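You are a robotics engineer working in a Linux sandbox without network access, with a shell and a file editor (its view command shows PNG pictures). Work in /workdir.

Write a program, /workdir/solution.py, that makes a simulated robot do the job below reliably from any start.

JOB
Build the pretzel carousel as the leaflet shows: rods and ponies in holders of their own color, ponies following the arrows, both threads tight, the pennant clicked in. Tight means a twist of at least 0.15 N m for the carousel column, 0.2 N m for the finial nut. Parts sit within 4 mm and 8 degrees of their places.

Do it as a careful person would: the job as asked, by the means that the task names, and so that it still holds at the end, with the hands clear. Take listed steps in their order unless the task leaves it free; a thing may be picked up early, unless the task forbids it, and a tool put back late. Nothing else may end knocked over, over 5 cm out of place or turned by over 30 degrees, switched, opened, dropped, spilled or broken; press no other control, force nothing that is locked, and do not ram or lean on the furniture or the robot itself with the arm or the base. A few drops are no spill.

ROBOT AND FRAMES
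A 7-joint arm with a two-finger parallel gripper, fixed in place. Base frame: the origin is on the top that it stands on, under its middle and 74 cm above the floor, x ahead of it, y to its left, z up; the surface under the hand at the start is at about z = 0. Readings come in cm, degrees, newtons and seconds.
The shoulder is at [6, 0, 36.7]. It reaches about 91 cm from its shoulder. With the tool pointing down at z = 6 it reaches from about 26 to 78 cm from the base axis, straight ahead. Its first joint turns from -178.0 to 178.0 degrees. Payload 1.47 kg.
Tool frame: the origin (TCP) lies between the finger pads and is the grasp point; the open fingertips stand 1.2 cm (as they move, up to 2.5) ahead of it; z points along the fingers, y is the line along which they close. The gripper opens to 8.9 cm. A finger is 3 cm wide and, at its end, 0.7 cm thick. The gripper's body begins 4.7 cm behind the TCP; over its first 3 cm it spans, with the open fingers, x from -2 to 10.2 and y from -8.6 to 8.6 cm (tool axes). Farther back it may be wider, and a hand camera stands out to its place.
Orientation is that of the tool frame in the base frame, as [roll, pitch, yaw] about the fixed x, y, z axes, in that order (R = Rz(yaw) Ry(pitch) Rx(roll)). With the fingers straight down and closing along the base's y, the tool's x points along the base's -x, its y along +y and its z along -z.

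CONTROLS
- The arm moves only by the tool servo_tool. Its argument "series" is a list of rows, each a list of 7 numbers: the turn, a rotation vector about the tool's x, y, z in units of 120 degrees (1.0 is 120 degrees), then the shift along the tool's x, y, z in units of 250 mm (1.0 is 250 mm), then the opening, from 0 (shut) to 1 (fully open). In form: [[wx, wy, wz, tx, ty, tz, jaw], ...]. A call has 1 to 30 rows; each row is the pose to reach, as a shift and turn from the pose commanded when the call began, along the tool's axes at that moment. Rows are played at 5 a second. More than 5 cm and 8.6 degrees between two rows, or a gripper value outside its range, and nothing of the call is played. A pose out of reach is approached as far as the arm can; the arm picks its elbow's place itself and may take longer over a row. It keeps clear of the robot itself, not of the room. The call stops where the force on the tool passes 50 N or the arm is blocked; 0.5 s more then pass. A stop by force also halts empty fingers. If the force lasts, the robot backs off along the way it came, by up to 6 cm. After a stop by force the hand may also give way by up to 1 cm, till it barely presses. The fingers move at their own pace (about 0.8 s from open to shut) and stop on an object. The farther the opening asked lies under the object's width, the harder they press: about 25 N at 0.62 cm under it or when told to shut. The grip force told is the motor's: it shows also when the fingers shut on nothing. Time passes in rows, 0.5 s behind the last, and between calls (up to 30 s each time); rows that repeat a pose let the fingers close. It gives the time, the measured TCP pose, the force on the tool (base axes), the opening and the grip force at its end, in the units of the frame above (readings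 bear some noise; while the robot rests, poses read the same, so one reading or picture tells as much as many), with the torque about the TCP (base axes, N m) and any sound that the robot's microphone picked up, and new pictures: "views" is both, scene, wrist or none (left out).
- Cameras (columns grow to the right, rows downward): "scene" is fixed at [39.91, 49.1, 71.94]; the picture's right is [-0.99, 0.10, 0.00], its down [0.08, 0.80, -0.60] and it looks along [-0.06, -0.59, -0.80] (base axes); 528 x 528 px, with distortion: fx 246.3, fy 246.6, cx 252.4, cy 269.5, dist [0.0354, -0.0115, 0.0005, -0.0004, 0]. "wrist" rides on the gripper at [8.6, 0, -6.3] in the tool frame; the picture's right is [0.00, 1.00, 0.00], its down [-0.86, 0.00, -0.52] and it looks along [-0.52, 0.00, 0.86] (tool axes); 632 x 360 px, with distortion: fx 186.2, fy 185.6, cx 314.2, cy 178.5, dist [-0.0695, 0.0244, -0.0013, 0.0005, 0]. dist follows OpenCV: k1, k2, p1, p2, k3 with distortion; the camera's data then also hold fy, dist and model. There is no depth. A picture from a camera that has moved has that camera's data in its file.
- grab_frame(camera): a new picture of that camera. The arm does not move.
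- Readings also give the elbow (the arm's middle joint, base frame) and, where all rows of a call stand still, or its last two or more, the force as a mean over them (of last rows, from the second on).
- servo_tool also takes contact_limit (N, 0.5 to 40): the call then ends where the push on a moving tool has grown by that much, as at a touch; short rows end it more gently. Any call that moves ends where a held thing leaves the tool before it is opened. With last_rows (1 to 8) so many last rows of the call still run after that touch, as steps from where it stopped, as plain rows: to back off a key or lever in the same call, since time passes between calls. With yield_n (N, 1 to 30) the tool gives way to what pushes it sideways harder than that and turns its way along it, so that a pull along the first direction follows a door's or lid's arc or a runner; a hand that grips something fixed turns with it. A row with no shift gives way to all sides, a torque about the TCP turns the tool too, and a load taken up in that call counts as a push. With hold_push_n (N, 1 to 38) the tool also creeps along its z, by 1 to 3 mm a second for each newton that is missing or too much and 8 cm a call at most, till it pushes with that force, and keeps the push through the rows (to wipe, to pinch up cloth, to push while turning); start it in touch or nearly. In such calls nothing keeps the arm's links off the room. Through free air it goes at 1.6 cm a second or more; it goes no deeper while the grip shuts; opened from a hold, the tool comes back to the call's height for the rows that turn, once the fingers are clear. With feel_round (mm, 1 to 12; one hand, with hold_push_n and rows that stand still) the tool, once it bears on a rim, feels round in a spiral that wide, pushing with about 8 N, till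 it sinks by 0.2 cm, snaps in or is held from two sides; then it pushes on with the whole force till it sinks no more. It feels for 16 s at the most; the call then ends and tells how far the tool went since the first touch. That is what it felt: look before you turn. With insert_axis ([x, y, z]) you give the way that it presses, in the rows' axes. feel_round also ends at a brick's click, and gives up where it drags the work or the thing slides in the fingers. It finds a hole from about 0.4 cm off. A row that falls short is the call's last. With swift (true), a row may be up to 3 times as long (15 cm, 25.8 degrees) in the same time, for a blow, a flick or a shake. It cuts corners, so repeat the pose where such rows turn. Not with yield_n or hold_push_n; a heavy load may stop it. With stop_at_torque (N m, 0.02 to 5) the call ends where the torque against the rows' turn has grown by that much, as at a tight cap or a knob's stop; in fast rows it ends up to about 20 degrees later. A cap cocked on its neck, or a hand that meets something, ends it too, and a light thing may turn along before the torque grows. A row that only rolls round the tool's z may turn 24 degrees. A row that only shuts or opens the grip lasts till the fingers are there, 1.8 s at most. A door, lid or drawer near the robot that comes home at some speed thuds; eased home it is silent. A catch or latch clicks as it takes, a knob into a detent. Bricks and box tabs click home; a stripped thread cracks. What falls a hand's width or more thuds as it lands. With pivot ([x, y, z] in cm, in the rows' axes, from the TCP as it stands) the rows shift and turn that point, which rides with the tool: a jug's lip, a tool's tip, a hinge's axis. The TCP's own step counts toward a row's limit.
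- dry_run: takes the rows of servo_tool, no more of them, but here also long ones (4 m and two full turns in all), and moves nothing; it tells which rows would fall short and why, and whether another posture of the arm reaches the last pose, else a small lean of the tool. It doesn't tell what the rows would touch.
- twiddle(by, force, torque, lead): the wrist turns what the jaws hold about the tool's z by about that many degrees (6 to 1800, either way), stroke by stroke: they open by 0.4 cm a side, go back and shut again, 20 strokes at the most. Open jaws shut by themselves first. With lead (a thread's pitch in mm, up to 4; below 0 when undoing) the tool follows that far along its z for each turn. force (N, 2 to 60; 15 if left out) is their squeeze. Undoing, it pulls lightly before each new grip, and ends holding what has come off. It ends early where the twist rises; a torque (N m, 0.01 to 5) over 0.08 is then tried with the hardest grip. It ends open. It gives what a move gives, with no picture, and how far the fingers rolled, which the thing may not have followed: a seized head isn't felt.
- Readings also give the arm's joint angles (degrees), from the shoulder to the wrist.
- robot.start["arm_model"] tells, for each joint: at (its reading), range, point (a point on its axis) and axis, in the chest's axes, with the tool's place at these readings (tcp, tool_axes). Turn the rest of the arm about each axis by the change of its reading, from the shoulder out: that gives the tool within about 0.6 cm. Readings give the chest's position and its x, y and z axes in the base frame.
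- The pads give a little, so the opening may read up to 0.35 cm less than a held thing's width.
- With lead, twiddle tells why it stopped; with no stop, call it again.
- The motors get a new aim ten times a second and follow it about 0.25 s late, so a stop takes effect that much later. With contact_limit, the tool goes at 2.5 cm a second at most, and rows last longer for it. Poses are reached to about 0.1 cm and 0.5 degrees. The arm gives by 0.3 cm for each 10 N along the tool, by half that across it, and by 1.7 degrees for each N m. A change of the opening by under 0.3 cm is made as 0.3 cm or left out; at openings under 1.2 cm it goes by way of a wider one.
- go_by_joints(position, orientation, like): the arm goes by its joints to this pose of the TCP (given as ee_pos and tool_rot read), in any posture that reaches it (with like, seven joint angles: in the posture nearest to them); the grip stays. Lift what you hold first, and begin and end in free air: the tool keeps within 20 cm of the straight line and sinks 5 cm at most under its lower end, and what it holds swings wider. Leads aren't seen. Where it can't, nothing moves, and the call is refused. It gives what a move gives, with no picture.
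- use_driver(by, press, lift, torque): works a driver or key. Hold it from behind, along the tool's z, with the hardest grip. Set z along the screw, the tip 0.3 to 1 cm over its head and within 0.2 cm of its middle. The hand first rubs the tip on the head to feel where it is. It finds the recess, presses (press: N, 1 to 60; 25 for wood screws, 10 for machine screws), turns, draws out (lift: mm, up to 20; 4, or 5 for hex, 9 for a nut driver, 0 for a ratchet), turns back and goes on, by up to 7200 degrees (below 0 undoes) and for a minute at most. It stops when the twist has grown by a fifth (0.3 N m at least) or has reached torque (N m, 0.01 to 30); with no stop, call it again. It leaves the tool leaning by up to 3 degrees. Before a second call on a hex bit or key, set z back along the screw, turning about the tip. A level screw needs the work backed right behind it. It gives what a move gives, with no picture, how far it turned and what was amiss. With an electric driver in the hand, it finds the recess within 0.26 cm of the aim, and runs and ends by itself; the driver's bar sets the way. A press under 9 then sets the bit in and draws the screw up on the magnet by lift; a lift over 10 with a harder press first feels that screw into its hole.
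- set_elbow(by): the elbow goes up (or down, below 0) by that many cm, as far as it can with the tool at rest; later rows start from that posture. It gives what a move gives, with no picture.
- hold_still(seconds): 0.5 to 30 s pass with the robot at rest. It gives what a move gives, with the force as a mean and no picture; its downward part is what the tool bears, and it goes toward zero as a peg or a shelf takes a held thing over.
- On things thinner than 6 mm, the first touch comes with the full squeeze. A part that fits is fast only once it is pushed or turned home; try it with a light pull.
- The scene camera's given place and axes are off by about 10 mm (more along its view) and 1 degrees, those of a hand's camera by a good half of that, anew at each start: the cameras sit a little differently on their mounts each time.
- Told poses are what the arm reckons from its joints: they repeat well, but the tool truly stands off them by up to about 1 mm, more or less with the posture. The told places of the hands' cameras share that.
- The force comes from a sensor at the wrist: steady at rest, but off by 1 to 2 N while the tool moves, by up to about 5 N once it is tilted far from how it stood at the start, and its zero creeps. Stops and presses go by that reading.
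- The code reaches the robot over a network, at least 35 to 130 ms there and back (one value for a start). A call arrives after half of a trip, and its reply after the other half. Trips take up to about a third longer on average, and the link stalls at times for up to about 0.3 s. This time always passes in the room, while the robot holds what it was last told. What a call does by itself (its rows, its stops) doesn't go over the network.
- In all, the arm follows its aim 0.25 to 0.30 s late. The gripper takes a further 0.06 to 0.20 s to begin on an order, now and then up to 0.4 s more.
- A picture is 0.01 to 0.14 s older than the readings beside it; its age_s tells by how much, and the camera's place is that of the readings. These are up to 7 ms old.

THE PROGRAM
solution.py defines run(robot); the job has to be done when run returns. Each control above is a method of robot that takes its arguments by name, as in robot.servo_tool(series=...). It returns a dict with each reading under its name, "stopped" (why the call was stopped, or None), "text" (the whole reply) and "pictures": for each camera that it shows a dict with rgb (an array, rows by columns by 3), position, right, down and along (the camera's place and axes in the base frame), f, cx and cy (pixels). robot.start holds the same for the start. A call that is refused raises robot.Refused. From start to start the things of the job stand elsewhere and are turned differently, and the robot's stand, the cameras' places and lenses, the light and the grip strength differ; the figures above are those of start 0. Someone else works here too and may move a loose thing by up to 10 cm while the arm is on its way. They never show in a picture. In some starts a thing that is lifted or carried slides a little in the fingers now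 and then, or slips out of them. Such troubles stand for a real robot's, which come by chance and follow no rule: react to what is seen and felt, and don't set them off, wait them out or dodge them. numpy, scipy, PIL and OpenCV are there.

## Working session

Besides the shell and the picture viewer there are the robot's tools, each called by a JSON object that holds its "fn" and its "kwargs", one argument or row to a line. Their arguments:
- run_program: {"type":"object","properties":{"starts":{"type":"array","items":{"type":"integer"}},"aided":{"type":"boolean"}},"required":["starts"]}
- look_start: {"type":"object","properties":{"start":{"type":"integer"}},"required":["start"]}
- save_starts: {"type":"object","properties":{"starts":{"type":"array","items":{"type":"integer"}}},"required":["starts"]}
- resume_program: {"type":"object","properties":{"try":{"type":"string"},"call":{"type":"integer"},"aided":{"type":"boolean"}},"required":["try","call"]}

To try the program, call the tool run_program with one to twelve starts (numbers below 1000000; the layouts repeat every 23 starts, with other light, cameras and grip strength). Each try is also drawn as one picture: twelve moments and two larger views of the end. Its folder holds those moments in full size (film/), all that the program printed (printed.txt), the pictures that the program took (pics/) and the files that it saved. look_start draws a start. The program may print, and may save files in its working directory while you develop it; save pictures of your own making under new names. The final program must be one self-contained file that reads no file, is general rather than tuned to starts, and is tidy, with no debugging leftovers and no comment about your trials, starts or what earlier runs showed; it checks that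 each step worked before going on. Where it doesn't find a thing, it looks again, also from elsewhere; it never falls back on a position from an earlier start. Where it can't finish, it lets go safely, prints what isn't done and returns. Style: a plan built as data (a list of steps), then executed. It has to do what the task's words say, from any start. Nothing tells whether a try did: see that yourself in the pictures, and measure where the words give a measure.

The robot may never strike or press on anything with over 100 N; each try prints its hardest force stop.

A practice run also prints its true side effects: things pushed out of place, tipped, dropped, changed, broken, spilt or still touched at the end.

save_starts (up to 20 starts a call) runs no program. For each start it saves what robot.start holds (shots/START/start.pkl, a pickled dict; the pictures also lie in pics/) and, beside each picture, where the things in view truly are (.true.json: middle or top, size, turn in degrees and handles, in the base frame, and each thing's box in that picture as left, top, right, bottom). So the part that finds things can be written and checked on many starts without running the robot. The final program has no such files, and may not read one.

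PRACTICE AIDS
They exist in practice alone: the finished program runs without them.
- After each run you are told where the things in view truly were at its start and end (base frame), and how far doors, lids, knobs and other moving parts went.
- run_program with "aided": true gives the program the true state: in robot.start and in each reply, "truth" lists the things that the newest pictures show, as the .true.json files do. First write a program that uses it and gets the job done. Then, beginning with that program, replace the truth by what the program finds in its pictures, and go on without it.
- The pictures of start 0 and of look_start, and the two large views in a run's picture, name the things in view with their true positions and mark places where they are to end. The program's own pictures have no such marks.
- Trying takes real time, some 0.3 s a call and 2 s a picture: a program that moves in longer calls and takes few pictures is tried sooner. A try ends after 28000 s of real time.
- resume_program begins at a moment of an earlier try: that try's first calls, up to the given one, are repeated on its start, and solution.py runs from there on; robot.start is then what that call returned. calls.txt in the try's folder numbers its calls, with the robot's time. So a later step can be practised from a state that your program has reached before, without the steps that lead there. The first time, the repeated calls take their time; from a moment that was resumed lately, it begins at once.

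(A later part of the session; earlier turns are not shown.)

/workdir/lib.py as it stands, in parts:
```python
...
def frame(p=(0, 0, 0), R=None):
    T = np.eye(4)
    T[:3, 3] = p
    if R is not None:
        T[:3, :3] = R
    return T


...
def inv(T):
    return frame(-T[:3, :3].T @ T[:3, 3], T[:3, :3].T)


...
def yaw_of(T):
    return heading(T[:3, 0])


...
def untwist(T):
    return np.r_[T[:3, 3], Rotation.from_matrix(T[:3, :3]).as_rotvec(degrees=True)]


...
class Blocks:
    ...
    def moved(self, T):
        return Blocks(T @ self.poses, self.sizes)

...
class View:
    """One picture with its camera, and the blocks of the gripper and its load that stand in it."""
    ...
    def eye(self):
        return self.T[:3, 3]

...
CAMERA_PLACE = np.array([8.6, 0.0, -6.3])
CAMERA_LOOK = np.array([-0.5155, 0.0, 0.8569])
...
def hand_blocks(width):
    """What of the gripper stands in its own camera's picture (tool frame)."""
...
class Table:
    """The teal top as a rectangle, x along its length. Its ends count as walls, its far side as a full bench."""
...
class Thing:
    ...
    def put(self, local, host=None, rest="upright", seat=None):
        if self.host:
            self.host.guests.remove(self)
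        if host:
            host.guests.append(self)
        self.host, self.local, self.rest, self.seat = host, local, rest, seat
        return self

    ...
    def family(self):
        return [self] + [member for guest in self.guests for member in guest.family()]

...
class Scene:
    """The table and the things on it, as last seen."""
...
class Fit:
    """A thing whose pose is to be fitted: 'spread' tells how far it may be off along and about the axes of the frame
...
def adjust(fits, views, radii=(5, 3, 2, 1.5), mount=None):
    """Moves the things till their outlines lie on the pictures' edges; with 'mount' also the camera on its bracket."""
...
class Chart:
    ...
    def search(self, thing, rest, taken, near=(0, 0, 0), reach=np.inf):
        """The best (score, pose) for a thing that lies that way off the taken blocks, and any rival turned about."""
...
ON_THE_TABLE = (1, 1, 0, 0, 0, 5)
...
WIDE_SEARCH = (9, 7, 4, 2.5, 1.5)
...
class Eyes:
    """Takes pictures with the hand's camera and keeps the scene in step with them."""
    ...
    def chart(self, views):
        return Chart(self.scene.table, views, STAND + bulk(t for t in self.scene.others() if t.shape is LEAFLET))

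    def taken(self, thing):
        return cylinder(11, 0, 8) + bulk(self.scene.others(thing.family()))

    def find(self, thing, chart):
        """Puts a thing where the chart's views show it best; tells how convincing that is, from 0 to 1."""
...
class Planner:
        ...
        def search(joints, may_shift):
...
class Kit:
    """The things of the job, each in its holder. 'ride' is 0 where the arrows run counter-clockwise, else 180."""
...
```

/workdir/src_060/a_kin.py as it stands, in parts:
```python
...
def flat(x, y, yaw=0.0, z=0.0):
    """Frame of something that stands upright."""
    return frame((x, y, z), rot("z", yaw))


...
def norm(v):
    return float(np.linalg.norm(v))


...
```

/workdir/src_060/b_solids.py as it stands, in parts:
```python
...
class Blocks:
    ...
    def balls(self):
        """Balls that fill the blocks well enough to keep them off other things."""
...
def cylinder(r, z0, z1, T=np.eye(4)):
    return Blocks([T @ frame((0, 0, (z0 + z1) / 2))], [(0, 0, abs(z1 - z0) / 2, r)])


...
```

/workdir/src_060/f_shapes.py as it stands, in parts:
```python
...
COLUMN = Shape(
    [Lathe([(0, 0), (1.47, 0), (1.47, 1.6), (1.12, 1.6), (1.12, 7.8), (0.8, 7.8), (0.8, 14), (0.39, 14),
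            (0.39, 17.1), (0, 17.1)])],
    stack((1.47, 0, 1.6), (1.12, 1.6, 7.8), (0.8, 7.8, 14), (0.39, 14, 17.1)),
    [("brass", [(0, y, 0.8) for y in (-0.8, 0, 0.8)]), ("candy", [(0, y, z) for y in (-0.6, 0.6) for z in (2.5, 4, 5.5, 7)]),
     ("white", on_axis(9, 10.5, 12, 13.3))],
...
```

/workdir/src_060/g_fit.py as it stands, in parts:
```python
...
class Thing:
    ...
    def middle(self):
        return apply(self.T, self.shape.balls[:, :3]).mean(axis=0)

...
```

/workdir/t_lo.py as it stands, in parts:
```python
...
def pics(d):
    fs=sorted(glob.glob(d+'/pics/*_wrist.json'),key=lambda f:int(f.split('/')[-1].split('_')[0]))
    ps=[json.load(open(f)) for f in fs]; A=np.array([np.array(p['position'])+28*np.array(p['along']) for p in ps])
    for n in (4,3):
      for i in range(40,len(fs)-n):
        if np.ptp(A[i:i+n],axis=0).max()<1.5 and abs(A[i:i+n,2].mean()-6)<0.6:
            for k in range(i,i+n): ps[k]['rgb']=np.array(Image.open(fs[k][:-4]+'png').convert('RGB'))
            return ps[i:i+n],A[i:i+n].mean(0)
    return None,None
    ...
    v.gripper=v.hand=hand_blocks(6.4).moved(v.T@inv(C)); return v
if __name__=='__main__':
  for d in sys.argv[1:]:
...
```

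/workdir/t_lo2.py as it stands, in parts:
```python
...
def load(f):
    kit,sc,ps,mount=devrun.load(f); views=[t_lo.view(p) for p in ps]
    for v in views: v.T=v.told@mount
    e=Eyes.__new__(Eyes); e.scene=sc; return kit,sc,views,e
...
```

```bash
cd /workdir && cat src/c_view.py src/p_kit.py && cat t_stock.py && cat devrun.py && grep -n "TRAY" src/*.py
```

```text
# ---------------------------------------------------------------- pictures

ROD_COLOURS = ("pink", "white")
PONY_COLOURS = ("blue", "yellow", "purple")

# Relative to the table top: the two ends of a stretch in (greenness, blueness), and bounds of lightness.
COLOURS = {"table": ((0.0, 0.02), (-0.015, -0.05), -9, 9),
           "white": ((-0.11, -0.08), (-0.16, -0.21), -0.15, 9),
           "pink": ((-0.27, -0.2), (-0.48, -0.33), -0.5, 9),
           "brown": ((-0.15, -0.25), (-0.17, -0.47), -9, -0.25),
           "wood": ((-0.05, -0.3), (-0.05, -0.43), -0.7, 9),
           "brass": ((0.02, -0.43), (0.32, -0.85), -9, 9),
           "yellow": ((0.14, -0.56), (0.32, -0.85), -9, 9),
           "blue": ((-0.11, 0.04), (-0.07, 0.2), -9, 9),
           "purple": ((-0.3, -0.08), (-0.48, -0.04), -9, 9),
           "green": ((0.12, 0.03), (0.45, 0.35), -9, 9),
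           "dark": ((-0.13, -0.1), (-0.15, -0.15), -9, -0.7)}
MIXED = {"candy": ROD_COLOURS, "paint": PONY_COLOURS + ("brass",), "baked": ("brown", "wood")}


def likenesses(tone):
    """From 0 to 1 for each named colour: how well tones, taken relative to the table's, agree with it."""
    apart = {}
    for colour, (a, b, darkest, lightest) in COLOURS.items():
        d, stretch = tone[..., :2] - np.float32(a), np.float32(b) - np.float32(a)
        d -= np.clip(d @ stretch / (stretch @ stretch), 0, 1)[..., None] * stretch
        beyond = np.maximum(0, np.maximum(darkest - tone[..., 2], tone[..., 2] - lightest))
        apart[colour] = (d[..., 0] ** 2 + d[..., 1] ** 2) / 0.045 ** 2 + (beyond / 0.12) ** 2
    nearest = np.min(list(apart.values()), axis=0)
    likeness = {colour: np.exp(0.44 * nearest - 0.5 * d) for colour, d in apart.items()}
    return likeness | {name: np.max([likeness[c] for c in colours], axis=0) for name, colours in MIXED.items()}


def tones(rgb):
    """Greenness, blueness and lightness, as logarithms."""
    r, g, b = np.moveaxis(np.log(rgb + 4), -1, 0)
    return np.stack([g - (r + b) / 2, (b - r) / 2, (r + g + b) / 3], axis=-1)


def is_teal(tone):
    return (tone[..., 0] > 0.06) & (tone[..., 0] < 0.25) & (tone[..., 1] > 0) & (tone[..., 1] < 0.3)


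class View:
    """One picture with its camera, and the blocks of the gripper and its load that stand in it."""

    def __init__(self, picture, mount=np.eye(4), gripper=Blocks(), load=Blocks(), teal_before=(0.13, 0.11, 4.85)):
        self.rgb = np.asarray(picture["rgb"])
        u, _, vt = np.linalg.svd(np.array([picture["right"], picture["down"], picture["along"]], float).T)
        self.told = frame(picture["position"], u @ vt)
        self.T = self.told @ mount
        self.focal = np.array([picture["f"], picture.get("fy", picture["f"])], float)
        self.centre = np.array([picture["cx"], picture["cy"]], float)
        self.dist = np.array(picture.get("dist", np.zeros(5)), float)
        self.gripper, self.hand = gripper, gripper + load
        self.smooth = cv2.GaussianBlur(np.float32(self.rgb), (0, 0), 0.6)
        tone = tones(self.smooth)
        teal = is_teal(tone)
        self.teal = np.median(tone[teal], axis=0) if teal.mean() > 0.05 else teal_before
        self.tone = (tone - self.teal).astype(np.float32)

    @property
    def eye(self):
        return self.T[:3, 3]

    def colours(self):
        return {colour: np.uint8(255 * likeness) for colour, likeness in likenesses(self.tone).items()}

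    def likeness(self, colour):
        return self.colours[colour] / np.float32(255)

    def project(self, P, T=None):
        """Pixels of the points; far outside the picture for what lies behind or beside the camera."""
        q = apply(inv(self.T if T is None else T), P)
        depth = np.maximum(q[..., 2], 1e-3)
        x, y = np.clip(q[..., 0] / depth, -2.4, 2.4), np.clip(q[..., 1] / depth, -1.6, 1.6)
        k1, k2, p1, p2, k3 = self.dist[:5]
        r2 = x * x + y * y
        gain = 1 + r2 * (k1 + r2 * (k2 + r2 * k3))
        uv = np.stack([x * gain + 2 * p1 * x * y + p2 * (r2 + 2 * x * x),
                       y * gain + p1 * (r2 + 2 * y * y) + 2 * p2 * x * y], axis=-1) * self.focal + self.centre
        return np.where(((q[..., 2] > 1e-3) & (np.abs(x) < 2.4) & (np.abs(y) < 1.6))[..., None], uv, -1e3)

    def inside(self, uv, border=3):
        rows, columns = self.rgb.shape[:2]
        return ((uv >= border) & (uv < np.array([columns, rows]) - 1 - border)).all(axis=-1)

    def rays(self, uv):
        camera = np.array([[self.focal[0], 0, self.centre[0]], [0, self.focal[1], self.centre[1]], [0, 0, 1]])
        n = cv2.undistortPointsIter(np.asarray(uv, float).reshape(-1, 1, 2), camera, self.dist, None, None,
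                                    (cv2.TERM_CRITERIA_COUNT, 20, 0)).reshape(-1, 2)
        return np.c_[n, np.ones(len(n))] @ self.T[:3, :3].T


def sample(image, uv):
    """Values of an image at the pixels uv (any shape), interpolated."""
    flat_uv = uv.reshape(-1, 2).astype(np.float32)
    n = len(flat_uv)
    padded = np.zeros((n // 1000 + 1, 1000, 2), np.float32)
    padded.reshape(-1, 2)[:n] = flat_uv
    out = cv2.remap(image, padded, None, cv2.INTER_LINEAR, borderMode=cv2.BORDER_REPLICATE)
    return out.reshape((-1,) + image.shape[2:])[:n].reshape(uv.shape[:-1] + image.shape[2:])


# ---------------------------------------------------------------- the kit and the plan

@dataclasses.dataclass
class Step:
    """Steps of one stage may be taken in any order; 'skill' is the method of Job that carries the step out."""
    stage: int
    skill: str
    thing: Thing
    seat: Seat = None
    done: bool = False
    tries: int = 0
    put_off: int = 0

    def __str__(self):
        return f"{self.skill.replace('_', ' ')} the {self.thing}"


class Kit:
    """The things of the job, each in its holder. 'ride' is 0 where the arrows run counter-clockwise, else 180."""

    def __init__(self):
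        self.base, self.column, self.guide = Thing("base", BASE), Thing("column", COLUMN), Thing("rod guide", GUIDE)
        self.canopy, self.nut = Thing("canopy", CANOPY), Thing("finial nut", NUT)
        self.rack, self.tray = Thing("rod rack", RACK), Thing("pony tray", TRAY)
        self.leaflet, self.peg_block = Thing("leaflet", LEAFLET), Thing("peg block", PEG_BLOCK)
        sockets = [Seat(self.rack, T, ROUND, 2.6, 1.8) for T in SOCKETS]
        stalls = [Seat(self.tray, T, (0, 180), 1.6, 0.95) for T in STALLS]
        perches = [Seat(self.rack, T @ flat(0, -2 * side) @ PONY.rests[name].pose, (0,), 1.0, 3.0, rest=name)
                   for T in PERCHES for name, side in FLANKS.items()]
        self.rods = [Thing("rod", ROD, "candy", sockets).settle(seat) for seat in sockets]
        self.ponies = [Thing("pony", PONY, "paint", stalls + perches).settle(seat) for seat in stalls]
        socket = Seat(self.rack, PENNANT_SOCKET, ROUND, 1.8, 1.0)
        self.pennant = Thing("pennant", PENNANT, None, [socket]).settle(socket)
        self.loose = [self.base, self.leaflet, self.canopy, self.rack, self.tray, self.guide, self.peg_block,
                      self.column, self.nut]
        self.ride = 0


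def make_plan(kit, shoulder):
    """The leaflet's steps. Rods and ponies go to holders of their own colour, those at a handy distance first."""
    def on_column(height, lift, depth, turns=ROUND, spins=False):
        return Seat(kit.base, flat(0, 0, 0, height), turns, lift, depth, spins)

    def matched(parts, holders):
        for part in sorted(parts, key=lambda part: awkwardness(part.T, shoulder)):
            yield part, holders.pop([colour for colour, _ in holders].index(part.colour))[1]

    colours = [colour for colour, _ in kit.base.marks]
    cups = [(colour, Seat(kit.base, T, ROUND, OUT_OF_GUIDE, 1.6, guide=kit.guide)) for colour, T in zip(colours[:6], CUPS)]
    slots = [(colour, Seat(kit.base, T, (kit.ride,), 2.0, 1.1)) for colour, T in zip(colours[6:], SLOTS)]
    return [Step(1, "make_room_round", kit.base),
            Step(2, "screw_on", kit.column, on_column(3.1, 1.8, 0.8, spins=True)),
            Step(3, "seat", kit.guide, on_column(10.4, 10.3, 1.2, GUIDE.turns)),
            *(Step(4, "seat", rod, seat) for rod, seat in matched(kit.rods, cups)),
            *(Step(5, "seat", pony, seat) for pony, seat in matched(kit.ponies, slots)),
            Step(6, "look_over", kit.base),
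            Step(7, "seat", kit.canopy, on_column(13.0, 7.7, 1.2)),
            Step(8, "screw_on", kit.nut, on_column(19.65, 1.0, 0.8, spins=True)),
            Step(9, "click_in", kit.pennant, on_column(20.6, 1.8, 0.9)),
            Step(10, "look_over", kit.base)]


import sys; sys.path.insert(0,'/workdir')
from dv import *
import resource
for s in sys.argv[2:]:
    d=rdir(sys.argv[1],s)[0]; V=[pview(f) for f in sorted(glob.glob(d+'/p0*.pkl'))[:6]]
    st=pickle.load(open(d+'/start.pkl','rb'))
    class R: start=st
    scene=Scene(Table(V)); eyes=Eyes(Mover(Arm(R),Motion(st),scene)); kit=Kit()
    eyes.arm.slide=lambda *a:0; eyes.survey=lambda *a:V
    f=eyes.find; out=[]
    def g(t,*a,**k):
        r=f(t,*a,**k); out.append('%s %.2f'%(t.name[:6],r)); return r
    eyes.find=g
    t0=time.time(); v=eyes.take_stock(kit); print(s,'%.1fs'%(time.time()-t0),len(v),resource.getrusage(resource.RUSAGE_SELF).ru_maxrss//1024,'MB',out,scene.table.half)
    th=true_things(full_truth(int(s))); print('   ',[round(min(norm((x.T-t.T)[:3,3]) for x in scene.things if x.shape is t.shape),2) for t in th if t.shape not in (ROD,PONY)])
# development: runs lib's job with logging of calls and fits
import sys; sys.path.insert(0,'/workdir')
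import lib, dev, pickle, numpy as np, builtins, traceback, time, resource
from lib import *
SH={k:v for k,v in vars(lib).items() if isinstance(v,Shape)}
class Pk(pickle.Pickler):
    def persistent_id(s,o):
        if isinstance(o,Shape): return [k for k,v in SH.items() if v is o][0]
        if isinstance(o,dev.Spy): return 'robot'
def save(o,path): Pk(open(path,'wb')).dump(o)
def load(path,robot=None):
    class Up(pickle.Unpickler):
        def persistent_load(s,k): return robot if k=='robot' else SH[k]
    return Up(open(path,'rb')).load()
def room(t):
    x,y=t.half; far=-np.sign(inv(t.T)[1,3]); b=STAND+box(-x,x,far*y,far*(y+80),-10,TALLEST,t.T)
    for s in(-1,1): b+=box(s*(x-2),s*(x+80),-200,200,-10,200,t.T)
    return b
def err(t,T,truth):
    c=[x for x in (truth or []) if x['name'].split()[-1]==t.name.split()[-1] and (not t.colour or t.colour in x['name'])]
    if not c: return ''
    b=t.shape.balls; mid=apply(T,((b[:,:3]-b[:,3:]).min(0)+(b[:,:3]+b[:,3:]).max(0))/2*(0,0,1)); x=min(c,key=lambda x:norm(mid-x['centre']))
    return '| at %s err %s tilt %s'%(x['centre'],np.round(mid-x['centre'],2),x['tilt'])
def main(robot,resume=None,drops=None,skip=()):
    pickle.dump(dict(robot.start),open('start.pkl','wb'))
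    r=dev.Spy(robot); P=dev.P; t0=time.time()
    def pr(*a):
        P('##',*a,'[%.0fs]'%(time.time()-t0)); builtins.print(*a)
    lib.print=pr
    adj=lib.adjust
    def adjust(fits,views,*a,**k):
        B=[f.thing.T for f in fits]; out=adj(fits,views,*a,**k)
        if len(fits)==1 and getattr(r,'busy',0):
            f=fits[0]; t=f.thing; D=inv(f.about)@t.T@inv(B[0])@f.about; e=''
            c=[x for x in (r.truth or []) if x['name'].split()[-1]==t.name.split()[-1]]
            if c:
                mid=apply(t.T,(t.shape.balls[:,:3].min(0)+t.shape.balls[:,:3].max(0))/2*(0,0,1)); x=min(c,key=lambda x:norm(mid-x['centre']))
                e='| err %s z0 %.1f/%.1f tilt %s'%(np.round(mid-x['centre'],2)[:2],t.T[2,3],x['foot_top_z'][0],x['tilt'])
                if t.shape in(BASE,GUIDE,PONY): e+=' dyaw %.1f'%wrap(yaw_of(t.T)-x['yaw'],60)
            P('   fit',t,'HELD' if t.held else '','n%d m%.2f'%(f.count,f.match),np.round(D[:3,3],2),np.round(Rotation.from_matrix(D[:3,:3]).as_rotvec(degrees=True),1),e)
        return out
    lib.adjust=adjust
    prep=Job.prepare
    def prepare(s):
        if resume:
            j=load(resume,r); s.__dict__.update(j.__dict__); s.arm.reading=robot.start; r.calls=int(resume.split('job')[-1].split('.')[0])
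            s.scene.table.room=room(s.scene.table)
        else: prep(s)
        r.busy=1; r.job=s; pr('prepared')
    Job.prepare=prepare
    co=Job.carry_out
    def carry_out(s,step):
        save(s,'job%04d.pkl'%r.calls); return co(s,step)
    Job.carry_out=carry_out
    ex=Job.execute
    def execute(s):
        try: ex(s)
        except Exception: P(traceback.format_exc()); raise
    Job.execute=execute
    lik=Eyes.likeliest
    def likeliest(s,thing,views,seats,spot,reach):
        r.busy=0; save((s,thing,seats,spot,reach,[v.n for v in views]),'loc%04d.pkl'%r.calls); out=lik(s,thing,views,seats,spot,reach); r.busy=1
        P('   locate',thing,len(views),'conv %.2f'%out[0],'tilt %.0f'%np.degrees(np.arccos(np.clip(out[1][2,2],-1,1))),err(thing,out[1],r.truth)); return out
    Eyes.likeliest=likeliest
    if drops:
        rng=np.random.default_rng(int(abs(robot.start['pictures']['scene']['position'][0])*1000)); wd=Hands.withdraw; sw=Mover.swing; cd=Hands.come_down; plan={}
        def let(a,t):
            plan[id(t)]=None; P('## DROP',t,np.round(t.T[:3,3],1)); w=a.asked_width; a.set_jaws(a.width+1.0); a.play([np.zeros(6)]*2); a.set_jaws(w)
        def mode(a):
            t=next(iter(a.guests),None)
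            if t and id(t) not in plan: plan[id(t)]=rng.choice(['lift','way','down'],p=drops.get('p',(.3,.5,.2))) if rng.random()<drops.get(t.name,0) else None
            return t,plan.get(id(t))
        def withdraw(h):
            t,m=mode(h.arm)
            if m=='lift' and h.way_back: h.arm.slide(frame(h.arm.T[:3,3]+rng.uniform(.1,1)*(h.way_back[-1]-h.arm.T[:3,3]),h.arm.T[:3,:3]),1.2); let(h.arm,t)
            wd(h)
        def swing(m,posture,goal=None,halvings=3):
            t,k=mode(m.arm)
            if k=='way' and halvings==3 and (goal is not None or rng.random()<.5):
                plan[id(t)]=None; sw(m,m.arm.joints+rng.uniform(.1,1)*(posture-m.arm.joints)); let(m.arm,t); raise Trouble('the held thing left the tool')
            return sw(m,posture,goal,halvings)
        def come_down(h,stance,aim):
            g=cd(h,stance,aim); t,m=mode(h.arm)
            if m=='down': h.arm.slide(frame(h.arm.T[:3,3]+rng.uniform(0,.8)*(h.way_back[-1]-h.arm.T[:3,3]),h.arm.T[:3,:3]),1.2); h.way_back.pop(0); let(h.arm,t); raise Trouble('the held thing left the tool')
            return g
        Hands.withdraw=withdraw; Mover.swing=swing; Hands.come_down=come_down
    if skip:
        mp=lib.make_plan; lib.make_plan=lambda *a:[s for s in mp(*a) if s.thing.name not in skip and s.skill not in skip]
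    if resume: Job.__init__=lambda s,robot:None
    call=Arm.call
    def call2(s,control,asked=None,**k):
        out=call(s,control,asked,**k)
        if asked is not None and not out['stopped']: r.errs.append((control,len(k.get('series',[])),untwist(inv(asked)@s.T),(s.T-asked)[:3,3]))
        return out
    Arm.call=call2; r.errs=[]
    look=Eyes.look
    def look2(s):
        v=look(s); v.n=r.n-1
        rd=s.arm.reading; s.arm.reading={k:x for k,x in rd.items() if k not in('pictures','truth')}
        save(s,'s%03d.pkl'%(r.n-1)); s.arm.reading=rd; return v
    Eyes.look=look2
    try: lib.run(r)
    except Exception: P(traceback.format_exc()); raise
    finally: pickle.dump(r.errs,open('errs.pkl','wb')); P('## end real %.0fs cpu %.0fs mem %d'%(time.time()-t0,time.process_time(),resource.getrusage(0).ru_maxrss/1024))
src/f_shapes.py:233:TRAY = Shape(
src/f_shapes.py:256:CARRIERS = (BASE, RACK, TRAY, PEG_BLOCK)
src/n_hands.py:72:        if thing.host and thing.host.shape is TRAY:
src/p_kit.py:24:        self.rack, self.tray = Thing("rod rack", RACK), Thing("pony tray", TRAY)
```

```bash
cd /workdir && ls runs/060_start1053/pics; sed -n 225,262p src/f_shapes.py; cat src/q_job.py
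```

```text
000_scene.json
000_scene.png
000_wrist.json
000_wrist.png
003_wrist.json
003_wrist.png
005_wrist.json
005_wrist.png
008_wrist.json
008_wrist.png
011_wrist.json
011_wrist.png
013_wrist.json
013_wrist.png
016_wrist.json
016_wrist.png
019_wrist.json
019_wrist.png
021_wrist.json
021_wrist.png
023_wrist.json
023_wrist.png
026_wrist.json
026_wrist.png
028_wrist.json
028_wrist.png
030_wrist.json
030_wrist.png
033_wrist.json
033_wrist.png
035_wrist.json
035_wrist.png
038_wrist.json
038_wrist.png
041_wrist.json
041_wrist.png
    [Prism([(-2.4, -13.25), (2.4, -13.25), (2.4, 13.75), (-2.4, 13.75)], 0, 1.2, pitch=0.6, faces=(1, -1))],
    box(-2.4, 2.4, -13.25, 13.75, 0, 1.2) + cylinder(0.7, 1.2, 2.3, flat(0, 11.8))
    + sum((cylinder(1.05, 0, 1.8, T) for T in SOCKETS), Blocks()),
    [("wood", [(x, y, 1.2) for x in (-1.7, 1.7) for y in np.linspace(-12.3, 12.8, 9)]),
     ("wood", [(-1.3, 12.8, 1.2), (0, 13.1, 1.2), (1.3, 12.8, 1.2)])])

STALLS = [flat(x, y, 0, 1.0) for x in (-4.3, 4.3) for y in (-6, 0, 6)]

TRAY = Shape(
    [Prism(rectangle(7.77, 8.42), 0, 0.9, pitch=0.6, faces=(-1,)), Prism(rectangle(7.77, 8.42), 0.9, 0.9, pitch=0.6)]
    + [solid for T in STALLS for solid in (Prism(rectangle(1.34, 0.68), -0.1, 0.91, T), Prism(POCKET, 0.91, 0.91, T, 0.15))],
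    box(-7.8, 7.8, -8.5, 8.5, 0, 0.95) + sum((box(-1.4, 1.4, -0.72, 0.72, 0, 0.95, T) for T in STALLS), Blocks()),
    [("wood", [(x, y, 1) for x in (-7, -3.5, 0, 3.5, 7) for y in (-7.7, -3, 3, 7.7)])],
    turns=(0, 180))

PEG_BLOCK = Shape(
    [Prism(rectangle(3.2, 3.2), 0, 1.2, faces=(1, -1))],
    box(-3.2, 3.2, -3.2, 3.2, 0, 1.2) + cylinder(0.4, 1.2, 2.4),
    [("wood", [(x, y, 1.2) for x in (-2.4, 0, 2.4) for y in (-2.4, 0, 2.4) if x or y])],
    turns=range(0, 360, 90))

SHEET = frame(R=rot("x", 61))

LEAFLET = Shape(
    [Prism([(-21, 0), (21, 0), (21, 30.4), (-21, 30.4)], -0.1, 0, SHEET, 1.5, (1, -1))],
    box(-21, 21, 0, 30.4, -0.6, 0, SHEET) + box(-21, 21, 1, 19.3, 0, 0.5) + box(-14, 14, 0, 24, -8, 0, SHEET),
    [("white", apply(SHEET, [(x, y, 0) for x in np.linspace(-20, 20, 9) for y in rows])) for rows in ((1.2,), (9, 18, 28))]
    + [("white", apply(SHEET, [(x, y, 0) for y in (1.2, 4, 7)])) for x in (-20, 20)]
    + [("table", [(x, -1.2, 0) for x in np.linspace(-20, 20, 9)]), ("inside", [(-12, 15, 0), (12, 15, 0)])])

SLIM = (ROD, COLUMN, PENNANT)
CARRIERS = (BASE, RACK, TRAY, PEG_BLOCK)


# ---------------------------------------------------------------- the job

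THREAD_PITCH = 1.35
TRIES = 12

# For each thread: how far it goes down (cm), the twist at which spinning ends, the one asked for and the one aimed at.
Thread = collections.namedtuple("Thread", "travel snug tight firm")
THREADS = {COLUMN: Thread(0.5, 0.12, 0.15, 0.21), NUT: Thread(0.85, 0.25, 0.2, 0.25)}


class Job:
    """Carries out the plan step by step, checks each step and mends what it can."""

    def __init__(self, robot):
        self.arm, self.kit, self.motion, self.scene = Arm(robot), Kit(), Motion(robot.start), Scene()
        self.eyes, self.planner = Eyes(Mover(self.arm, self.motion, self.scene)), Planner(self.motion, self.scene)
        self.hands, self.plan = Hands(self.eyes, self.planner), []

    def prepare(self):
        """Looks the kit over and makes the plan."""
        self.scene.table = Table([View(picture) for picture in self.arm.reading["pictures"].values()])
        self.eyes.study(self.kit, self.eyes.take_stock(self.kit))
        self.plan = make_plan(self.kit, self.motion.kin.shoulder)

    def find_again(self, thing):
        """Looks for a thing anew; its steps are then open again."""
        thing = thing.root() if thing.fast else thing
        steps = [step for step in self.plan if step.thing is thing]
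        for step in steps:
            step.done = False
        self.eyes.locate(thing, [step.seat for step in steps])

    def confirm(self, thing):
        """Makes sure that a thing sits where it was put; where two looks don't make that plain, it is searched for."""
        if not (self.eyes.sits(thing, [self.eyes.look()]) or self.eyes.sits(thing, self.eyes.face(thing))):
            self.settle_doubt(thing)

    def settle_doubt(self, thing):
        seat = thing.seat
        self.find_again(thing)
        if thing.seat is not seat:
            raise Trouble(f"the {thing} doesn't sit right")

    def enclose(self, thing, grips, to_turn=False):
        self.hands.set_aside()
        move = (self.planner.hold_to_turn if to_turn else self.planner.hold)(thing, grips, near=self.arm.joints)
        if not move:
            raise NoWay(f"the {thing} can't be reached")
        self.hands.enclose(thing, move.grip, move.stances[0])

    def make_room_round(self, base, _):
        """Shifts the bare base where the hand can't get all round it."""
        if base.guests:
            return
        if base.held:
            self.hands.set_aside()
        caution, self.motion.caution = self.motion.caution, 1.3 * self.motion.caution
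        site = self.planner.better_site(base, [step for step in self.plan if step.seat])
        self.motion.caution = caution
        if site:
            self.hands.let_go(base, site, self.hands.bring(base, site))
            self.eyes.track(base, [self.eyes.look()])

    def seat(self, thing, seat):
        if thing.seat is not seat:
            self.hands.let_go(thing, seat, self.hands.bring(thing, seat))
        self.confirm(thing)

    def look_over(self, base, _):
        """Makes sure from all sides that no pony has been knocked, nor a rod as long as the canopy doesn't shut them in.
        After a search for one of them, the rest are looked over anew."""
        outward = heading(base.T[:3, 3] - self.motion.kin.shoulder)
        ponies = sorted(self.kit.ponies, key=lambda pony: wrap(heading((pony.T - base.T)[:3, 3]) - outward))
        parts = ponies + ([] if self.kit.canopy.host is base else self.kit.rods)
        while parts:
            flanks = {pony: self.eyes.face(pony) for pony in ponies}
            views = sum(flanks.values(), [])
            self.eyes.track(base, views)
            doubtful = [part for part in parts if self.eyes.sits(part, flanks.get(part, views), 0.48) is False]
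            for part in doubtful:
                self.settle_doubt(part)
            parts = [part for part in parts if doubtful and part not in doubtful]

    def screw_on(self, thing, seat):
        thread, grips = THREADS[thing.shape], thing.shape.rests["upright"].grips
        if thing.seat is seat:
            self.enclose(thing, suited(grips, seat))
        else:
            thing.settle(seat, self.hands.bring(thing, seat))
        slid = self.hands.height_over(thing.T @ self.hands.grip.pose)
        if slid > 0.3:
            self.arm.set_jaws(self.hands.grip.opening)
            self.arm.slide(shifted(self.arm.T, -slid * UP), 0.2, contact_limit=TOUCH)
        start, roll = self.arm.T, self.arm.joints[6]
        if not any(self.arm.call("twiddle", by=1800, torque=thread.snug, lead=THREAD_PITCH)["stopped"] for _ in range(5)):
            raise Trouble(f"the thread of the {thing} doesn't take", thing)
        drift = (self.arm.T - start)[:3, 3] * (1, 1, 0)
        seat.host.local, thing.local = shifted(seat.host.T, drift), shifted(seat.pose, -thread.travel * UP)
        self.hands.way_back, thing.fast = [p + drift for p in self.hands.way_back], True
        self.arm.set_jaws(self.hands.grip.opening)
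        widest = max(grip.width for grip in grips)
        if self.hands.grip.width < widest:
            self.hands.withdraw()
            self.enclose(thing, [grip for grip in grips if grip.width == widest], to_turn=True)
        else:
            self.arm.roll(roll - self.arm.joints[6])
        felt = self.hands.wrench(thing, thread.firm)
        self.hands.withdraw()
        if felt < thread.tight + 0.01:
            raise Trouble(f"the {thing} took a twist of only {felt:.2f} N m")

    def click_in(self, thing, seat):
        def clicked():
            return self.arm.clicks > 0

        if thing.seat is not seat:
            self.arm.clicks = 0
            turn = self.hands.bring(thing, seat)
            self.hands.press(12, 0.6, clicked)
            self.hands.let_go(thing, seat, turn)
        if not clicked():
            self.enclose(thing, PENNANT_PUSHES)
            self.hands.press(38, 1.5, clicked)
            self.hands.withdraw()
        thing.fast = clicked()
        if not thing.fast:
            self.confirm(thing)
            raise Trouble(f"the {thing} didn't click")

    def recover(self, trouble):
        """Gets the hand free and finds again what has gone astray."""
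        lost = self.hands.back_out() or trouble.thing
        if lost and lost.host and not lost.held:
            carrier = lost.root()
            if carrier is not self.kit.base or not self.eyes.sees(carrier, [self.eyes.look()], NEARLY_KNOWN):
                self.find_again(carrier)
        if lost:
            self.find_again(lost)

    def carry_out(self, step):
        self.motion.caution = 0.5 if step.put_off else 1.0
        getattr(self, step.skill)(step.thing, step.seat)
        step.done, self.planner.failed = True, []
        print("done:", step)

    def next_step(self):
        """The step to try next; None when all are done, or when a stage can't be finished."""
        left = [step for step in self.plan if not step.done]
        ready = [step for step in left if step.stage == left[0].stage and step.tries < TRIES]
        return min(ready, key=lambda step: (not step.thing.held, step.put_off), default=None)

    def execute(self):
        while step := self.next_step():
            try:
                self.carry_out(step)
            except Trouble as trouble:
                print(f"{step}: {trouble}")
                step.tries += 1
                step.put_off += isinstance(trouble, NoWay)
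                try:
                    self.recover(trouble)
                except Trouble as further:
                    print(f"{step}: {further}")
                    step.tries += 1
                    step.put_off += 1

    def stand_down(self):
        """Leaves the hand empty and clear; where no place can be planned, the load is set down right below."""
        with contextlib.suppress(Trouble):
            if not self.hands.back_out():
                self.hands.set_aside()
        with contextlib.suppress(Trouble):
            if self.arm.guests and self.hands.holds():
                self.hands.way_back = [self.arm.T[:3, 3]]
                self.hands.release_below()
            self.hands.withdraw()
            self.hands.mover.retreat()


def run(robot):
    job = Job(robot)
    try:
        job.prepare()
        job.execute()
    except Exception as error:
        print(f"given up: {error!r}")
    if not job.plan:
        print("not done: the whole job")
        return
    job.stand_down()
    for step in job.plan:
        if not step.done:
            print("not done:", step)
```

```bash
cd /workdir && cat > t_stock2.py <<'EOF'
# convictions of take_stock from the pictures of unaided runs
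import sys,glob,json,time
import numpy as np
from PIL import Image
from lib import *
import lib
def pics(d,n=None):
    fs=sorted(glob.glob(d+'/pics/*_wrist.json'),key=lambda f:int(f.split('/')[-1].split('_')[0]))[1:]
    out=[]
    for f in fs[:n]:
        p=json.load(open(f)); p['rgb']=np.array(Image.open(f[:-4]+'png').convert('RGB')); out.append(p)
    return out
def view(p,mount=np.eye(4),w=8.87):
    v=View(p,mount); C=frame(CAMERA_PLACE,np.array([[0,1,0],np.cross(CAMERA_LOOK,[0,1,0]),CAMERA_LOOK]).T)
    v.gripper=v.hand=hand_blocks(w).moved(v.told@inv(C)); return v
def stock(views):
    kit=Kit(); sc=Scene(); e=Eyes.__new__(Eyes); e.scene=sc; e.mount=np.eye(4)
    sc.table=Table(views); chart=e.chart(views); e.find(kit.base,chart)
    e.mount=adjust([Fit(kit.base,sc,ON_THE_TABLE)],views,WIDE_SEARCH,e.mount); chart=e.chart(views); out=[]
    for t in kit.loose:
        res=[]
        for score,pose in chart.search(t,t.rest,e.taken(t)):
            rest=t.rest; f=Fit(t.put(pose,rest=rest),sc,ON_THE_TABLE); adjust([f],views,WIDE_SEARCH); res.append((score*f.match,score,f.match,t.T,pose))
        _,s,m,T,p=max(res,key=first); t.put(T,rest=t.rest); sc.things+=t.family()
        out.append((t,s,m,T,p))
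        if t is kit.leaflet: chart=e.chart(views)
    return kit,e,out
if __name__=='__main__':
    n=int(sys.argv[1])
    for d in sys.argv[2:]:
        kit,e,out=stock([view(p) for p in pics(d,n)])
        print(d.split('/')[-1],' '.join('%s %.2f/%.2f'%(t.name.split()[-1][:4],s,m) for t,s,m,T,p in out),flush=True)
        if len(sys.argv)==3:
            for t,s,m,T,p in out: print(t,np.round(p[:3,3],1),round(yaw_of(p)),'->',np.round(T[:3,3],1),round(yaw_of(T)))
            print(np.round(untwist(e.mount),2))
EOF
time python3 t_stock2.py 6 runs/060_start1053; time python3 t_stock2.py 16 runs/060_start1053
```

```text
060_start1053 base 0.80/0.85 leaf 0.90/0.75 cano 0.73/0.65 rack 0.79/0.68 tray 0.81/0.44 guid 0.86/0.88 bloc 1.00/0.69 colu 0.88/0.88 nut 0.88/0.70
base [38.  -2.6  0. ] 46 -> [37.8 -2.6  0. ] 45
leaflet [ 48.  -15.2   0. ] -131 -> [ 47.5 -15.8   0. ] -133
canopy [71.8 21.   0. ] 57 -> [72.3 21.  -0. ] 57
rod rack [ 27.9 -11.5   0. ] 49 -> [ 27.8 -11.1  -0. ] 49
pony tray [ 16.  -26.5   0. ] -156 -> [ 16.3 -26.2   0. ] -156
rod guide [52.8  8.1  0. ] 86 -> [53.1  8.1 -0. ] 86
peg block [43.5 15.1  0. ] 126 -> [43.4 14.9 -0. ] 134
column [29.1  9.   1.5] 29 -> [29.8  9.1  1.5] 28
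finial nut [46.2 32.1  0. ] 46 -> [46.1 32.3 -0. ] 46
[0.49 0.4  0.79 0.98 0.4  0.11]
060_start1053 base 0.80/0.82 leaf 0.92/0.64 cano 0.74/0.57 rack 0.79/0.64 tray 0.78/0.41 guid 0.90/0.77 bloc 1.01/0.64 colu 0.94/0.82 nut 0.93/0.58
base [37.6 -2.5  0. ] 101 -> [37.8 -2.6  0. ] 105
leaflet [ 48.  -15.5   0. ] -131 -> [ 47.6 -15.7   0. ] -133
canopy [72.1 21.1  0. ] 57 -> [72.4 21.  -0. ] 57
rod rack [ 27.5 -11.4   0. ] 49 -> [ 27.8 -11.2  -0. ] 49
pony tray [ 15.9 -26.7   0. ] -156 -> [ 16.2 -26.3   0. ] -157
rod guide [53.1  8.2  0. ] 86 -> [53.1  8.1 -0. ] 86
peg block [43.5 14.9  0. ] 126 -> [43.5 15.  -0. ] 134
column [29.4  9.1  1.5] 29 -> [29.8  9.   1.5] 28
finial nut [46.2 32.6  0. ] 46 -> [46.1 32.4 -0. ] 45
[0.21 0.45 0.87 1.11 0.7  0.09]
real	0m10.981s
user	0m10.365s
sys	0m0.305s

real	0m19.304s
user	0m18.807s
sys	0m0.584s
```

```bash
cd /workdir && (python3 t_stock2.py 6 runs/044_* runs/046_* > st_a.txt 2>&1 & python3 t_stock2.py 6 runs/052_* runs/060_* > st_b.txt 2>&1; wait); cat st_a.txt st_b.txt | sed 's/_start/:/' 
```

```text
Traceback (most recent call last):
  File "/workdir/t_stock2.py", line 31, in <module>
    kit,e,out=stock([view(p) for p in pics(d,n)])
              ~~~~~^^^^^^^^^^^^^^^^^^^^^^^^^^^^^^
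  File "/workdir/t_stock2.py", line 18, in stock
    sc.table=Table(views); chart=e.chart(views); e.find(kit.base,chart)
             ~~~~~^^^^^^^
  File "/workdir/lib.py", line 570, in __init__
    raise Trouble("the table top is not in view")
lib.Trouble: the table top is not in view
052:1035 base 0.81/0.93 leaf 0.91/0.79 cano 0.77/0.83 rack 0.79/0.68 tray 0.81/0.47 guid 0.96/0.95 bloc 0.97/0.82 colu 0.94/0.75 nut 0.92/0.70
052:1036 base 0.88/0.89 leaf 0.92/0.84 cano 0.77/0.67 rack 0.84/0.69 tray 0.84/0.46 guid 0.91/0.89 bloc 1.00/0.62 colu 0.97/0.88 nut 0.88/0.70
052:1037 base 0.82/0.91 leaf 0.92/0.67 cano 0.80/0.76 rack 0.81/0.74 tray 0.88/0.54 guid 0.80/0.89 bloc 0.95/0.85 colu 0.91/0.82 nut 0.96/0.85
052:1038 base 0.84/0.95 leaf 0.92/0.86 cano 0.74/0.85 rack 0.83/0.74 tray 0.88/0.50 guid 0.97/0.90 bloc 1.00/0.84 colu 0.93/0.86 nut 0.87/0.85
052:1039 base 0.86/0.95 leaf 0.93/0.79 cano 0.78/0.76 rack 0.84/0.69 tray 0.83/0.48 guid 0.99/0.96 bloc 1.00/0.59 colu 0.97/0.87 nut 0.94/0.76
052:1040 base 0.86/0.88 leaf 0.93/0.84 cano 0.80/0.76 rack 0.83/0.67 tray 0.95/0.51 guid 0.94/0.86 bloc 1.01/0.73 colu 0.96/0.83 nut 0.94/0.89
052:1041 base 0.84/0.95 leaf 0.93/0.70 cano 0.79/0.76 rack 0.84/0.69 tray 0.88/0.48 guid 0.97/0.90 bloc 0.98/0.78 colu 0.88/0.82 nut 0.95/0.74
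052:1042 base 0.83/0.84 leaf 0.90/0.73 cano 0.74/0.70 rack 0.79/0.59 tray 0.89/0.45 guid 0.87/0.84 bloc 1.00/0.75 colu 0.97/0.79 nut 0.95/0.72
052:1043 base 0.82/0.95 leaf 0.91/0.81 cano 0.79/0.83 rack 0.80/0.66 tray 0.86/0.49 guid 0.96/0.94 bloc 1.00/0.78 colu 0.97/0.87 nut 0.99/0.80
052:1044 base 0.86/0.91 leaf 0.91/0.75 cano 0.77/0.64 rack 0.87/0.70 tray 0.83/0.50 guid 0.96/0.88 bloc 1.00/0.62 colu 0.93/0.81 nut 0.94/0.69
052:1045 base 0.87/0.93 leaf 0.93/0.74 cano 0.74/0.86 rack 0.82/0.63 tray 0.83/0.46 guid 0.91/0.92 bloc 1.00/0.60 colu 0.95/0.85 nut 0.97/0.73
052:1046 base 0.82/0.96 leaf 0.90/0.62 cano 0.67/0.84 rack 0.85/0.74 tray 0.77/0.51 guid 0.96/0.97 bloc 0.99/0.87 colu 0.92/0.83 nut 0.93/0.78
060:1047 base 0.82/0.80 leaf 0.90/0.74 cano 0.74/0.57 rack 0.84/0.59 tray 0.88/0.45 guid 0.92/0.70 bloc 0.92/0.56 colu 0.91/0.76 nut 0.86/0.59
060:1048 base 0.83/0.93 leaf 0.92/0.69 cano 0.79/0.86 rack 0.78/0.66 tray 0.88/0.49 guid 0.91/0.89 bloc 0.99/0.73 colu 0.97/0.86 nut 0.96/0.70
060:1049 base 0.83/0.99 leaf 0.90/0.69 cano 0.79/0.76 rack 0.86/0.76 tray 0.83/0.54 guid 0.96/0.93 bloc 1.01/0.81 colu 0.96/0.86 nut 0.92/0.92
060:1050 base 0.83/0.89 leaf 0.90/0.67 cano 0.78/0.75 rack 0.80/0.71 tray 0.89/0.52 guid 0.94/0.87 bloc 0.98/0.89 colu 0.94/0.81 nut 0.89/0.83
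060:1051 base 0.82/0.90 leaf 0.90/0.71 cano 0.77/0.75 rack 0.81/0.52 tray 0.86/0.47 guid 0.91/0.88 bloc 0.99/0.79 colu 0.95/0.76 nut 0.94/0.71
060:1052 base 0.85/0.93 leaf 0.92/0.78 cano 0.75/0.80 rack 0.81/0.66 tray 0.90/0.58 guid 0.96/0.88 bloc 1.01/0.67 colu 0.95/0.78 nut 0.92/0.83
060:1053 base 0.80/0.85 leaf 0.90/0.75 cano 0.73/0.65 rack 0.79/0.68 tray 0.81/0.44 guid 0.86/0.88 bloc 1.00/0.69 colu 0.88/0.88 nut 0.88/0.70
060:1054 base 0.85/0.87 leaf 0.93/0.76 cano 0.75/0.57 rack 0.86/0.63 tray 0.89/0.47 guid 0.95/0.85 bloc 1.01/0.65 colu 0.93/0.72 nut 0.90/0.78
060:1055 base 0.87/0.58 leaf 0.92/0.54 cano 0.75/0.78 rack 0.79/0.51 tray 0.87/0.43 guid 0.76/0.68 bloc 0.98/0.78 colu 0.91/0.78 nut 0.92/0.72
060:1056 base 0.81/0.92 leaf 0.91/0.79 cano 0.73/0.89 rack 0.83/0.63 tray 0.90/0.56 guid 0.93/0.89 bloc 0.97/0.74 colu 0.87/0.85 nut 0.87/0.79
060:1057 base 0.84/0.93 leaf 0.93/0.86 cano 0.76/0.78 rack 0.84/0.70 tray 0.90/0.52 guid 0.96/0.88 bloc 0.98/0.78 colu 0.96/0.85 nut 0.93/0.89
060:1058 base 0.83/0.93 leaf 0.91/0.77 cano 0.77/0.73 rack 0.83/0.76 tray 0.88/0.53 guid 0.98/0.95 bloc 1.00/0.76 colu 0.92/0.64 nut 0.90/0.78
```

```bash
cd /workdir && ls -d runs/044_* runs/046_* | head -30; ls runs/044_*/pics | head; python3 t_stock2.py 6 runs/060_start1055; python3 t_stock2.py 16 runs/060_start1055; head -60 runs/060_start1055/calls.txt | grep -c grab; df -h /workdir | tail -1
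```

```text
runs/044_start1012
runs/044_start1013
runs/044_start1014
runs/044_start1015
runs/044_start1016
runs/044_start1017
runs/044_start1018
runs/044_start1019
runs/044_start1020
runs/044_start1021
runs/044_start1022
runs/044_start1023
runs/046_start1024
runs/046_start1025
runs/046_start1026
runs/046_start1027
runs/046_start1028
runs/046_start1029
runs/046_start1030
runs/046_start1031
runs/046_start1032
runs/046_start1033
runs/046_start1034
060_start1055 base 0.87/0.58 leaf 0.92/0.54 cano 0.75/0.78 rack 0.79/0.51 tray 0.87/0.43 guid 0.76/0.68 bloc 0.98/0.78 colu 0.91/0.78 nut 0.92/0.72
base [34.1 -3.6  0. ] -174 -> [33.9 -3.6  0. ] -173
leaflet [50.7 13.   0. ] -48 -> [50.7 13.3  0. ] -50
canopy [ 7.3 33.2  0. ] 142 -> [ 6.8 33.8  0. ] 142
rod rack [ 50.4 -10.7   0. ] 132 -> [ 50.7 -10.9   0. ] 129
pony tray [ 61.4 -25.2   0. ] -24 -> [ 61.1 -25.1   0. ] -24
rod guide [28.1 22.9  0. ] 155 -> [28.2 22.7  0. ] 157
peg block [20.   8.4  0. ] 144 -> [20.1  8.1  0. ] 135
column [41.9 15.5  1.5] 124 -> [42.4 15.   1.5] 122
finial nut [18.9 15.8  0. ] 135 -> [18.7 15.7  0. ] 135
[ 0.2   0.27  1.04  0.48 -0.63  0.01]
060_start1055 base 0.80/0.79 leaf 0.90/0.58 cano 0.68/0.68 rack 0.83/0.64 tray 0.80/0.43 guid 0.72/0.69 bloc 0.95/0.71 colu 0.93/0.80 nut 0.90/0.65
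base [33.8 -3.4  0. ] -169 -> [33.9 -3.5 -0. ] -171
leaflet [50.7 13.1  0. ] -50 -> [50.7 13.4  0. ] -49
canopy [ 7.4 33.2  0. ] 136 -> [ 6.9 33.7 -0. ] 136
rod rack [ 50.5 -11.3   0. ] 129 -> [ 50.7 -10.8   0. ] 129
pony tray [ 61.3 -25.4   0. ] -23 -> [ 61.1 -25.1   0. ] -24
rod guide [28.3 22.4  0. ] 156 -> [28.2 22.5 -0. ] 157
peg block [20.   8.2  0. ] 144 -> [20.3  8.1 -0. ] 135
column [42.5 15.5  1.5] 122 -> [42.2 15.   1.5] 122
finial nut [18.5 16.   0. ] 136 -> [18.8 15.7 -0. ] 136
[-0.02 -0.    1.23  0.25 -0.36 -0.01]
19
/dev/vda        252G   17G   66G  20% /ls: cannot access 'runs/044_*/pics': No such file or directory
```

```bash
cd /workdir && cat > t_stock3.py <<'EOF'
# best false candidates of take_stock (true place barred)
from t_stock2 import *
for d in sys.argv[1:]:
    views=[view(p) for p in pics(d,6)]; kit,e,out=stock(views); sc=e.scene; chart=e.chart(views); line=[]
    for k,(t,s,m,T,p) in enumerate(out):
        sc.things=sum((x.family() for x in kit.loose[:k]),[])
        r=np.linalg.norm(t.shape.balls[:,:2],axis=1).max()+2 if t.shape is not COLUMN else 11
        bar=e.taken(t)+cylinder(r,-1,8,flat(*t.middle()[:2])); res=[]; rest=t.rest
        for score,pose in chart.search(t,rest,bar):
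            f=Fit(t.put(pose,rest=rest),sc,ON_THE_TABLE); adjust([f],views,WIDE_SEARCH); res.append((score*f.match,score,f.match))
        t.put(T,rest=rest); _,s,m=max(res); line.append('%s %.2f/%.2f'%(t.name.split()[-1][:4],s,m))
    print(d[-4:],' '.join(line),flush=True)
EOF
(python3 t_stock3.py runs/060_start104[7-9] runs/060_start105[0-2] > st_a.txt 2>&1 & python3 t_stock3.py runs/060_start105[3-8] > st_b.txt 2>&1; wait); cat st_a.txt st_b.txt
```

```text
1047 base 0.36/0.04 leaf 0.65/0.23 cano 0.31/0.25 rack 0.53/0.27 tray 0.46/0.15 guid 0.57/0.11 bloc 0.62/0.06 colu 0.53/0.64 nut 0.76/0.21
1048 base 0.35/0.06 leaf 0.68/0.13 cano 0.39/0.21 rack 0.53/0.21 tray 0.42/0.14 guid 0.56/0.11 bloc 0.57/0.13 colu 0.58/0.35 nut 0.63/0.23
1049 base 0.36/0.10 leaf 0.72/0.19 cano 0.32/0.21 rack 0.51/0.24 tray 0.44/0.15 guid 0.60/0.11 bloc 0.59/0.05 colu 0.54/0.41 nut 0.79/0.32
1050 base 0.36/0.25 leaf 0.58/0.20 cano 0.34/0.07 rack 0.53/0.13 tray 0.42/0.14 guid 0.59/0.16 bloc 0.61/0.04 colu 0.46/0.29 nut 0.76/0.36
1051 base 0.35/0.18 leaf 0.67/0.12 cano 0.34/0.17 rack 0.51/0.14 tray 0.49/0.14 guid 0.58/0.14 bloc 0.60/0.12 colu 0.50/0.32 nut 0.64/0.29
1052 base 0.35/0.16 leaf 0.66/0.16 cano 0.32/0.17 rack 0.55/0.15 tray 0.47/0.20 guid 0.61/0.13 bloc 0.60/0.29 colu 0.61/0.43 nut 0.77/0.34
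1053 base 0.37/0.11 leaf 0.74/0.10 cano 0.33/0.23 rack 0.49/0.19 tray 0.46/0.12 guid 0.57/0.11 bloc 0.65/0.17 colu 0.60/0.32 nut 0.75/0.18
1054 base 0.34/0.16 leaf 0.70/0.11 cano 0.30/0.32 rack 0.55/0.22 tray 0.43/0.13 guid 0.57/0.12 bloc 0.60/0.19 colu 0.56/0.38 nut 0.76/0.38
1055 base 0.36/0.06 leaf 0.69/0.24 cano 0.35/0.07 rack 0.53/0.15 tray 0.43/0.16 guid 0.58/0.13 bloc 0.62/0.10 colu 0.60/0.47 nut 0.63/0.42
1056 base 0.36/0.09 leaf 0.75/0.09 cano 0.31/0.12 rack 0.55/0.15 tray 0.43/0.16 guid 0.56/0.18 bloc 0.59/0.15 colu 0.61/0.31 nut 0.75/0.34
1057 base 0.36/0.24 leaf 0.68/0.25 cano 0.31/0.14 rack 0.57/0.17 tray 0.48/0.12 guid 0.59/0.09 bloc 0.61/0.23 colu 0.61/0.19 nut 0.78/0.31
1058 base 0.35/0.10 leaf 0.63/0.28 cano 0.31/0.22 rack 0.50/0.17 tray 0.46/0.15 guid 0.61/0.13 bloc 0.58/0.06 colu 0.72/0.39 nut 0.81/0.38
```

```bash
cd /workdir && python3 t_stock2.py 6 runs/060_start1057; cat runs/060_start1057/printed.txt; grep -n "0.3 if thing.shape in CARRIERS" src/*.py
```

```text
060_start1057 base 0.84/0.93 leaf 0.93/0.86 cano 0.76/0.78 rack 0.84/0.70 tray 0.90/0.52 guid 0.96/0.88 bloc 0.98/0.78 colu 0.96/0.85 nut 0.93/0.89
base [39.5  8.1  0. ] 49 -> [39.6  8.2 -0. ] 51
leaflet [ 47.7 -12.8   0. ] -134 -> [ 47.6 -13.3   0. ] -134
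canopy [78.4 25.7  0. ] 45 -> [79.4 26.1 -0. ] 45
rod rack [31.1 -7.5  0. ] 42 -> [30.9 -7.1  0. ] 43
pony tray [ 19.  -21.6   0. ] -123 -> [ 19.4 -21.5   0. ] -126
rod guide [65. 13.  0.] 45 -> [64.8 13.2 -0. ] 44
peg block [55.5 21.9  0. ] 54 -> [55.4 22.1  0. ] 52
column [38.5 28.9  1.5] 177 -> [38.7 29.1  1.5] 174
finial nut [60.1 39.2  0. ] 45 -> [60. 39. -0.] 45
[ 0.32  0.29 -0.32 -0.21 -0.31  0.13]
done: make room round the base
screw on the column: the arm was stopped on its way: the held thing left the tool; the commanded pose is now the measured one
done: screw on the column
done: seat the rod guide
done: seat the white rod
done: seat the white rod
done: seat the white rod
done: seat the pink rod
done: seat the pink rod
done: seat the pink rod
seat the purple pony: the purple pony doesn't go in
seat the purple pony: the purple pony doesn't go in
seat the purple pony: something is in the way
done: seat the purple pony
done: seat the purple pony
seat the yellow pony: the arm was stopped on its way: the held thing left the tool; the commanded pose is now the measured one
done: seat the yellow pony
done: seat the yellow pony
done: seat the blue pony
done: seat the blue pony
done: look over the base
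done: seat the canopy
done: screw on the finial nut
done: click in the pennant
done: look over the base
src/l_eyes.py:120:        if self.sees(thing, views, spread, 0.3 if thing.shape in CARRIERS else 0.42, focus) is False:
```

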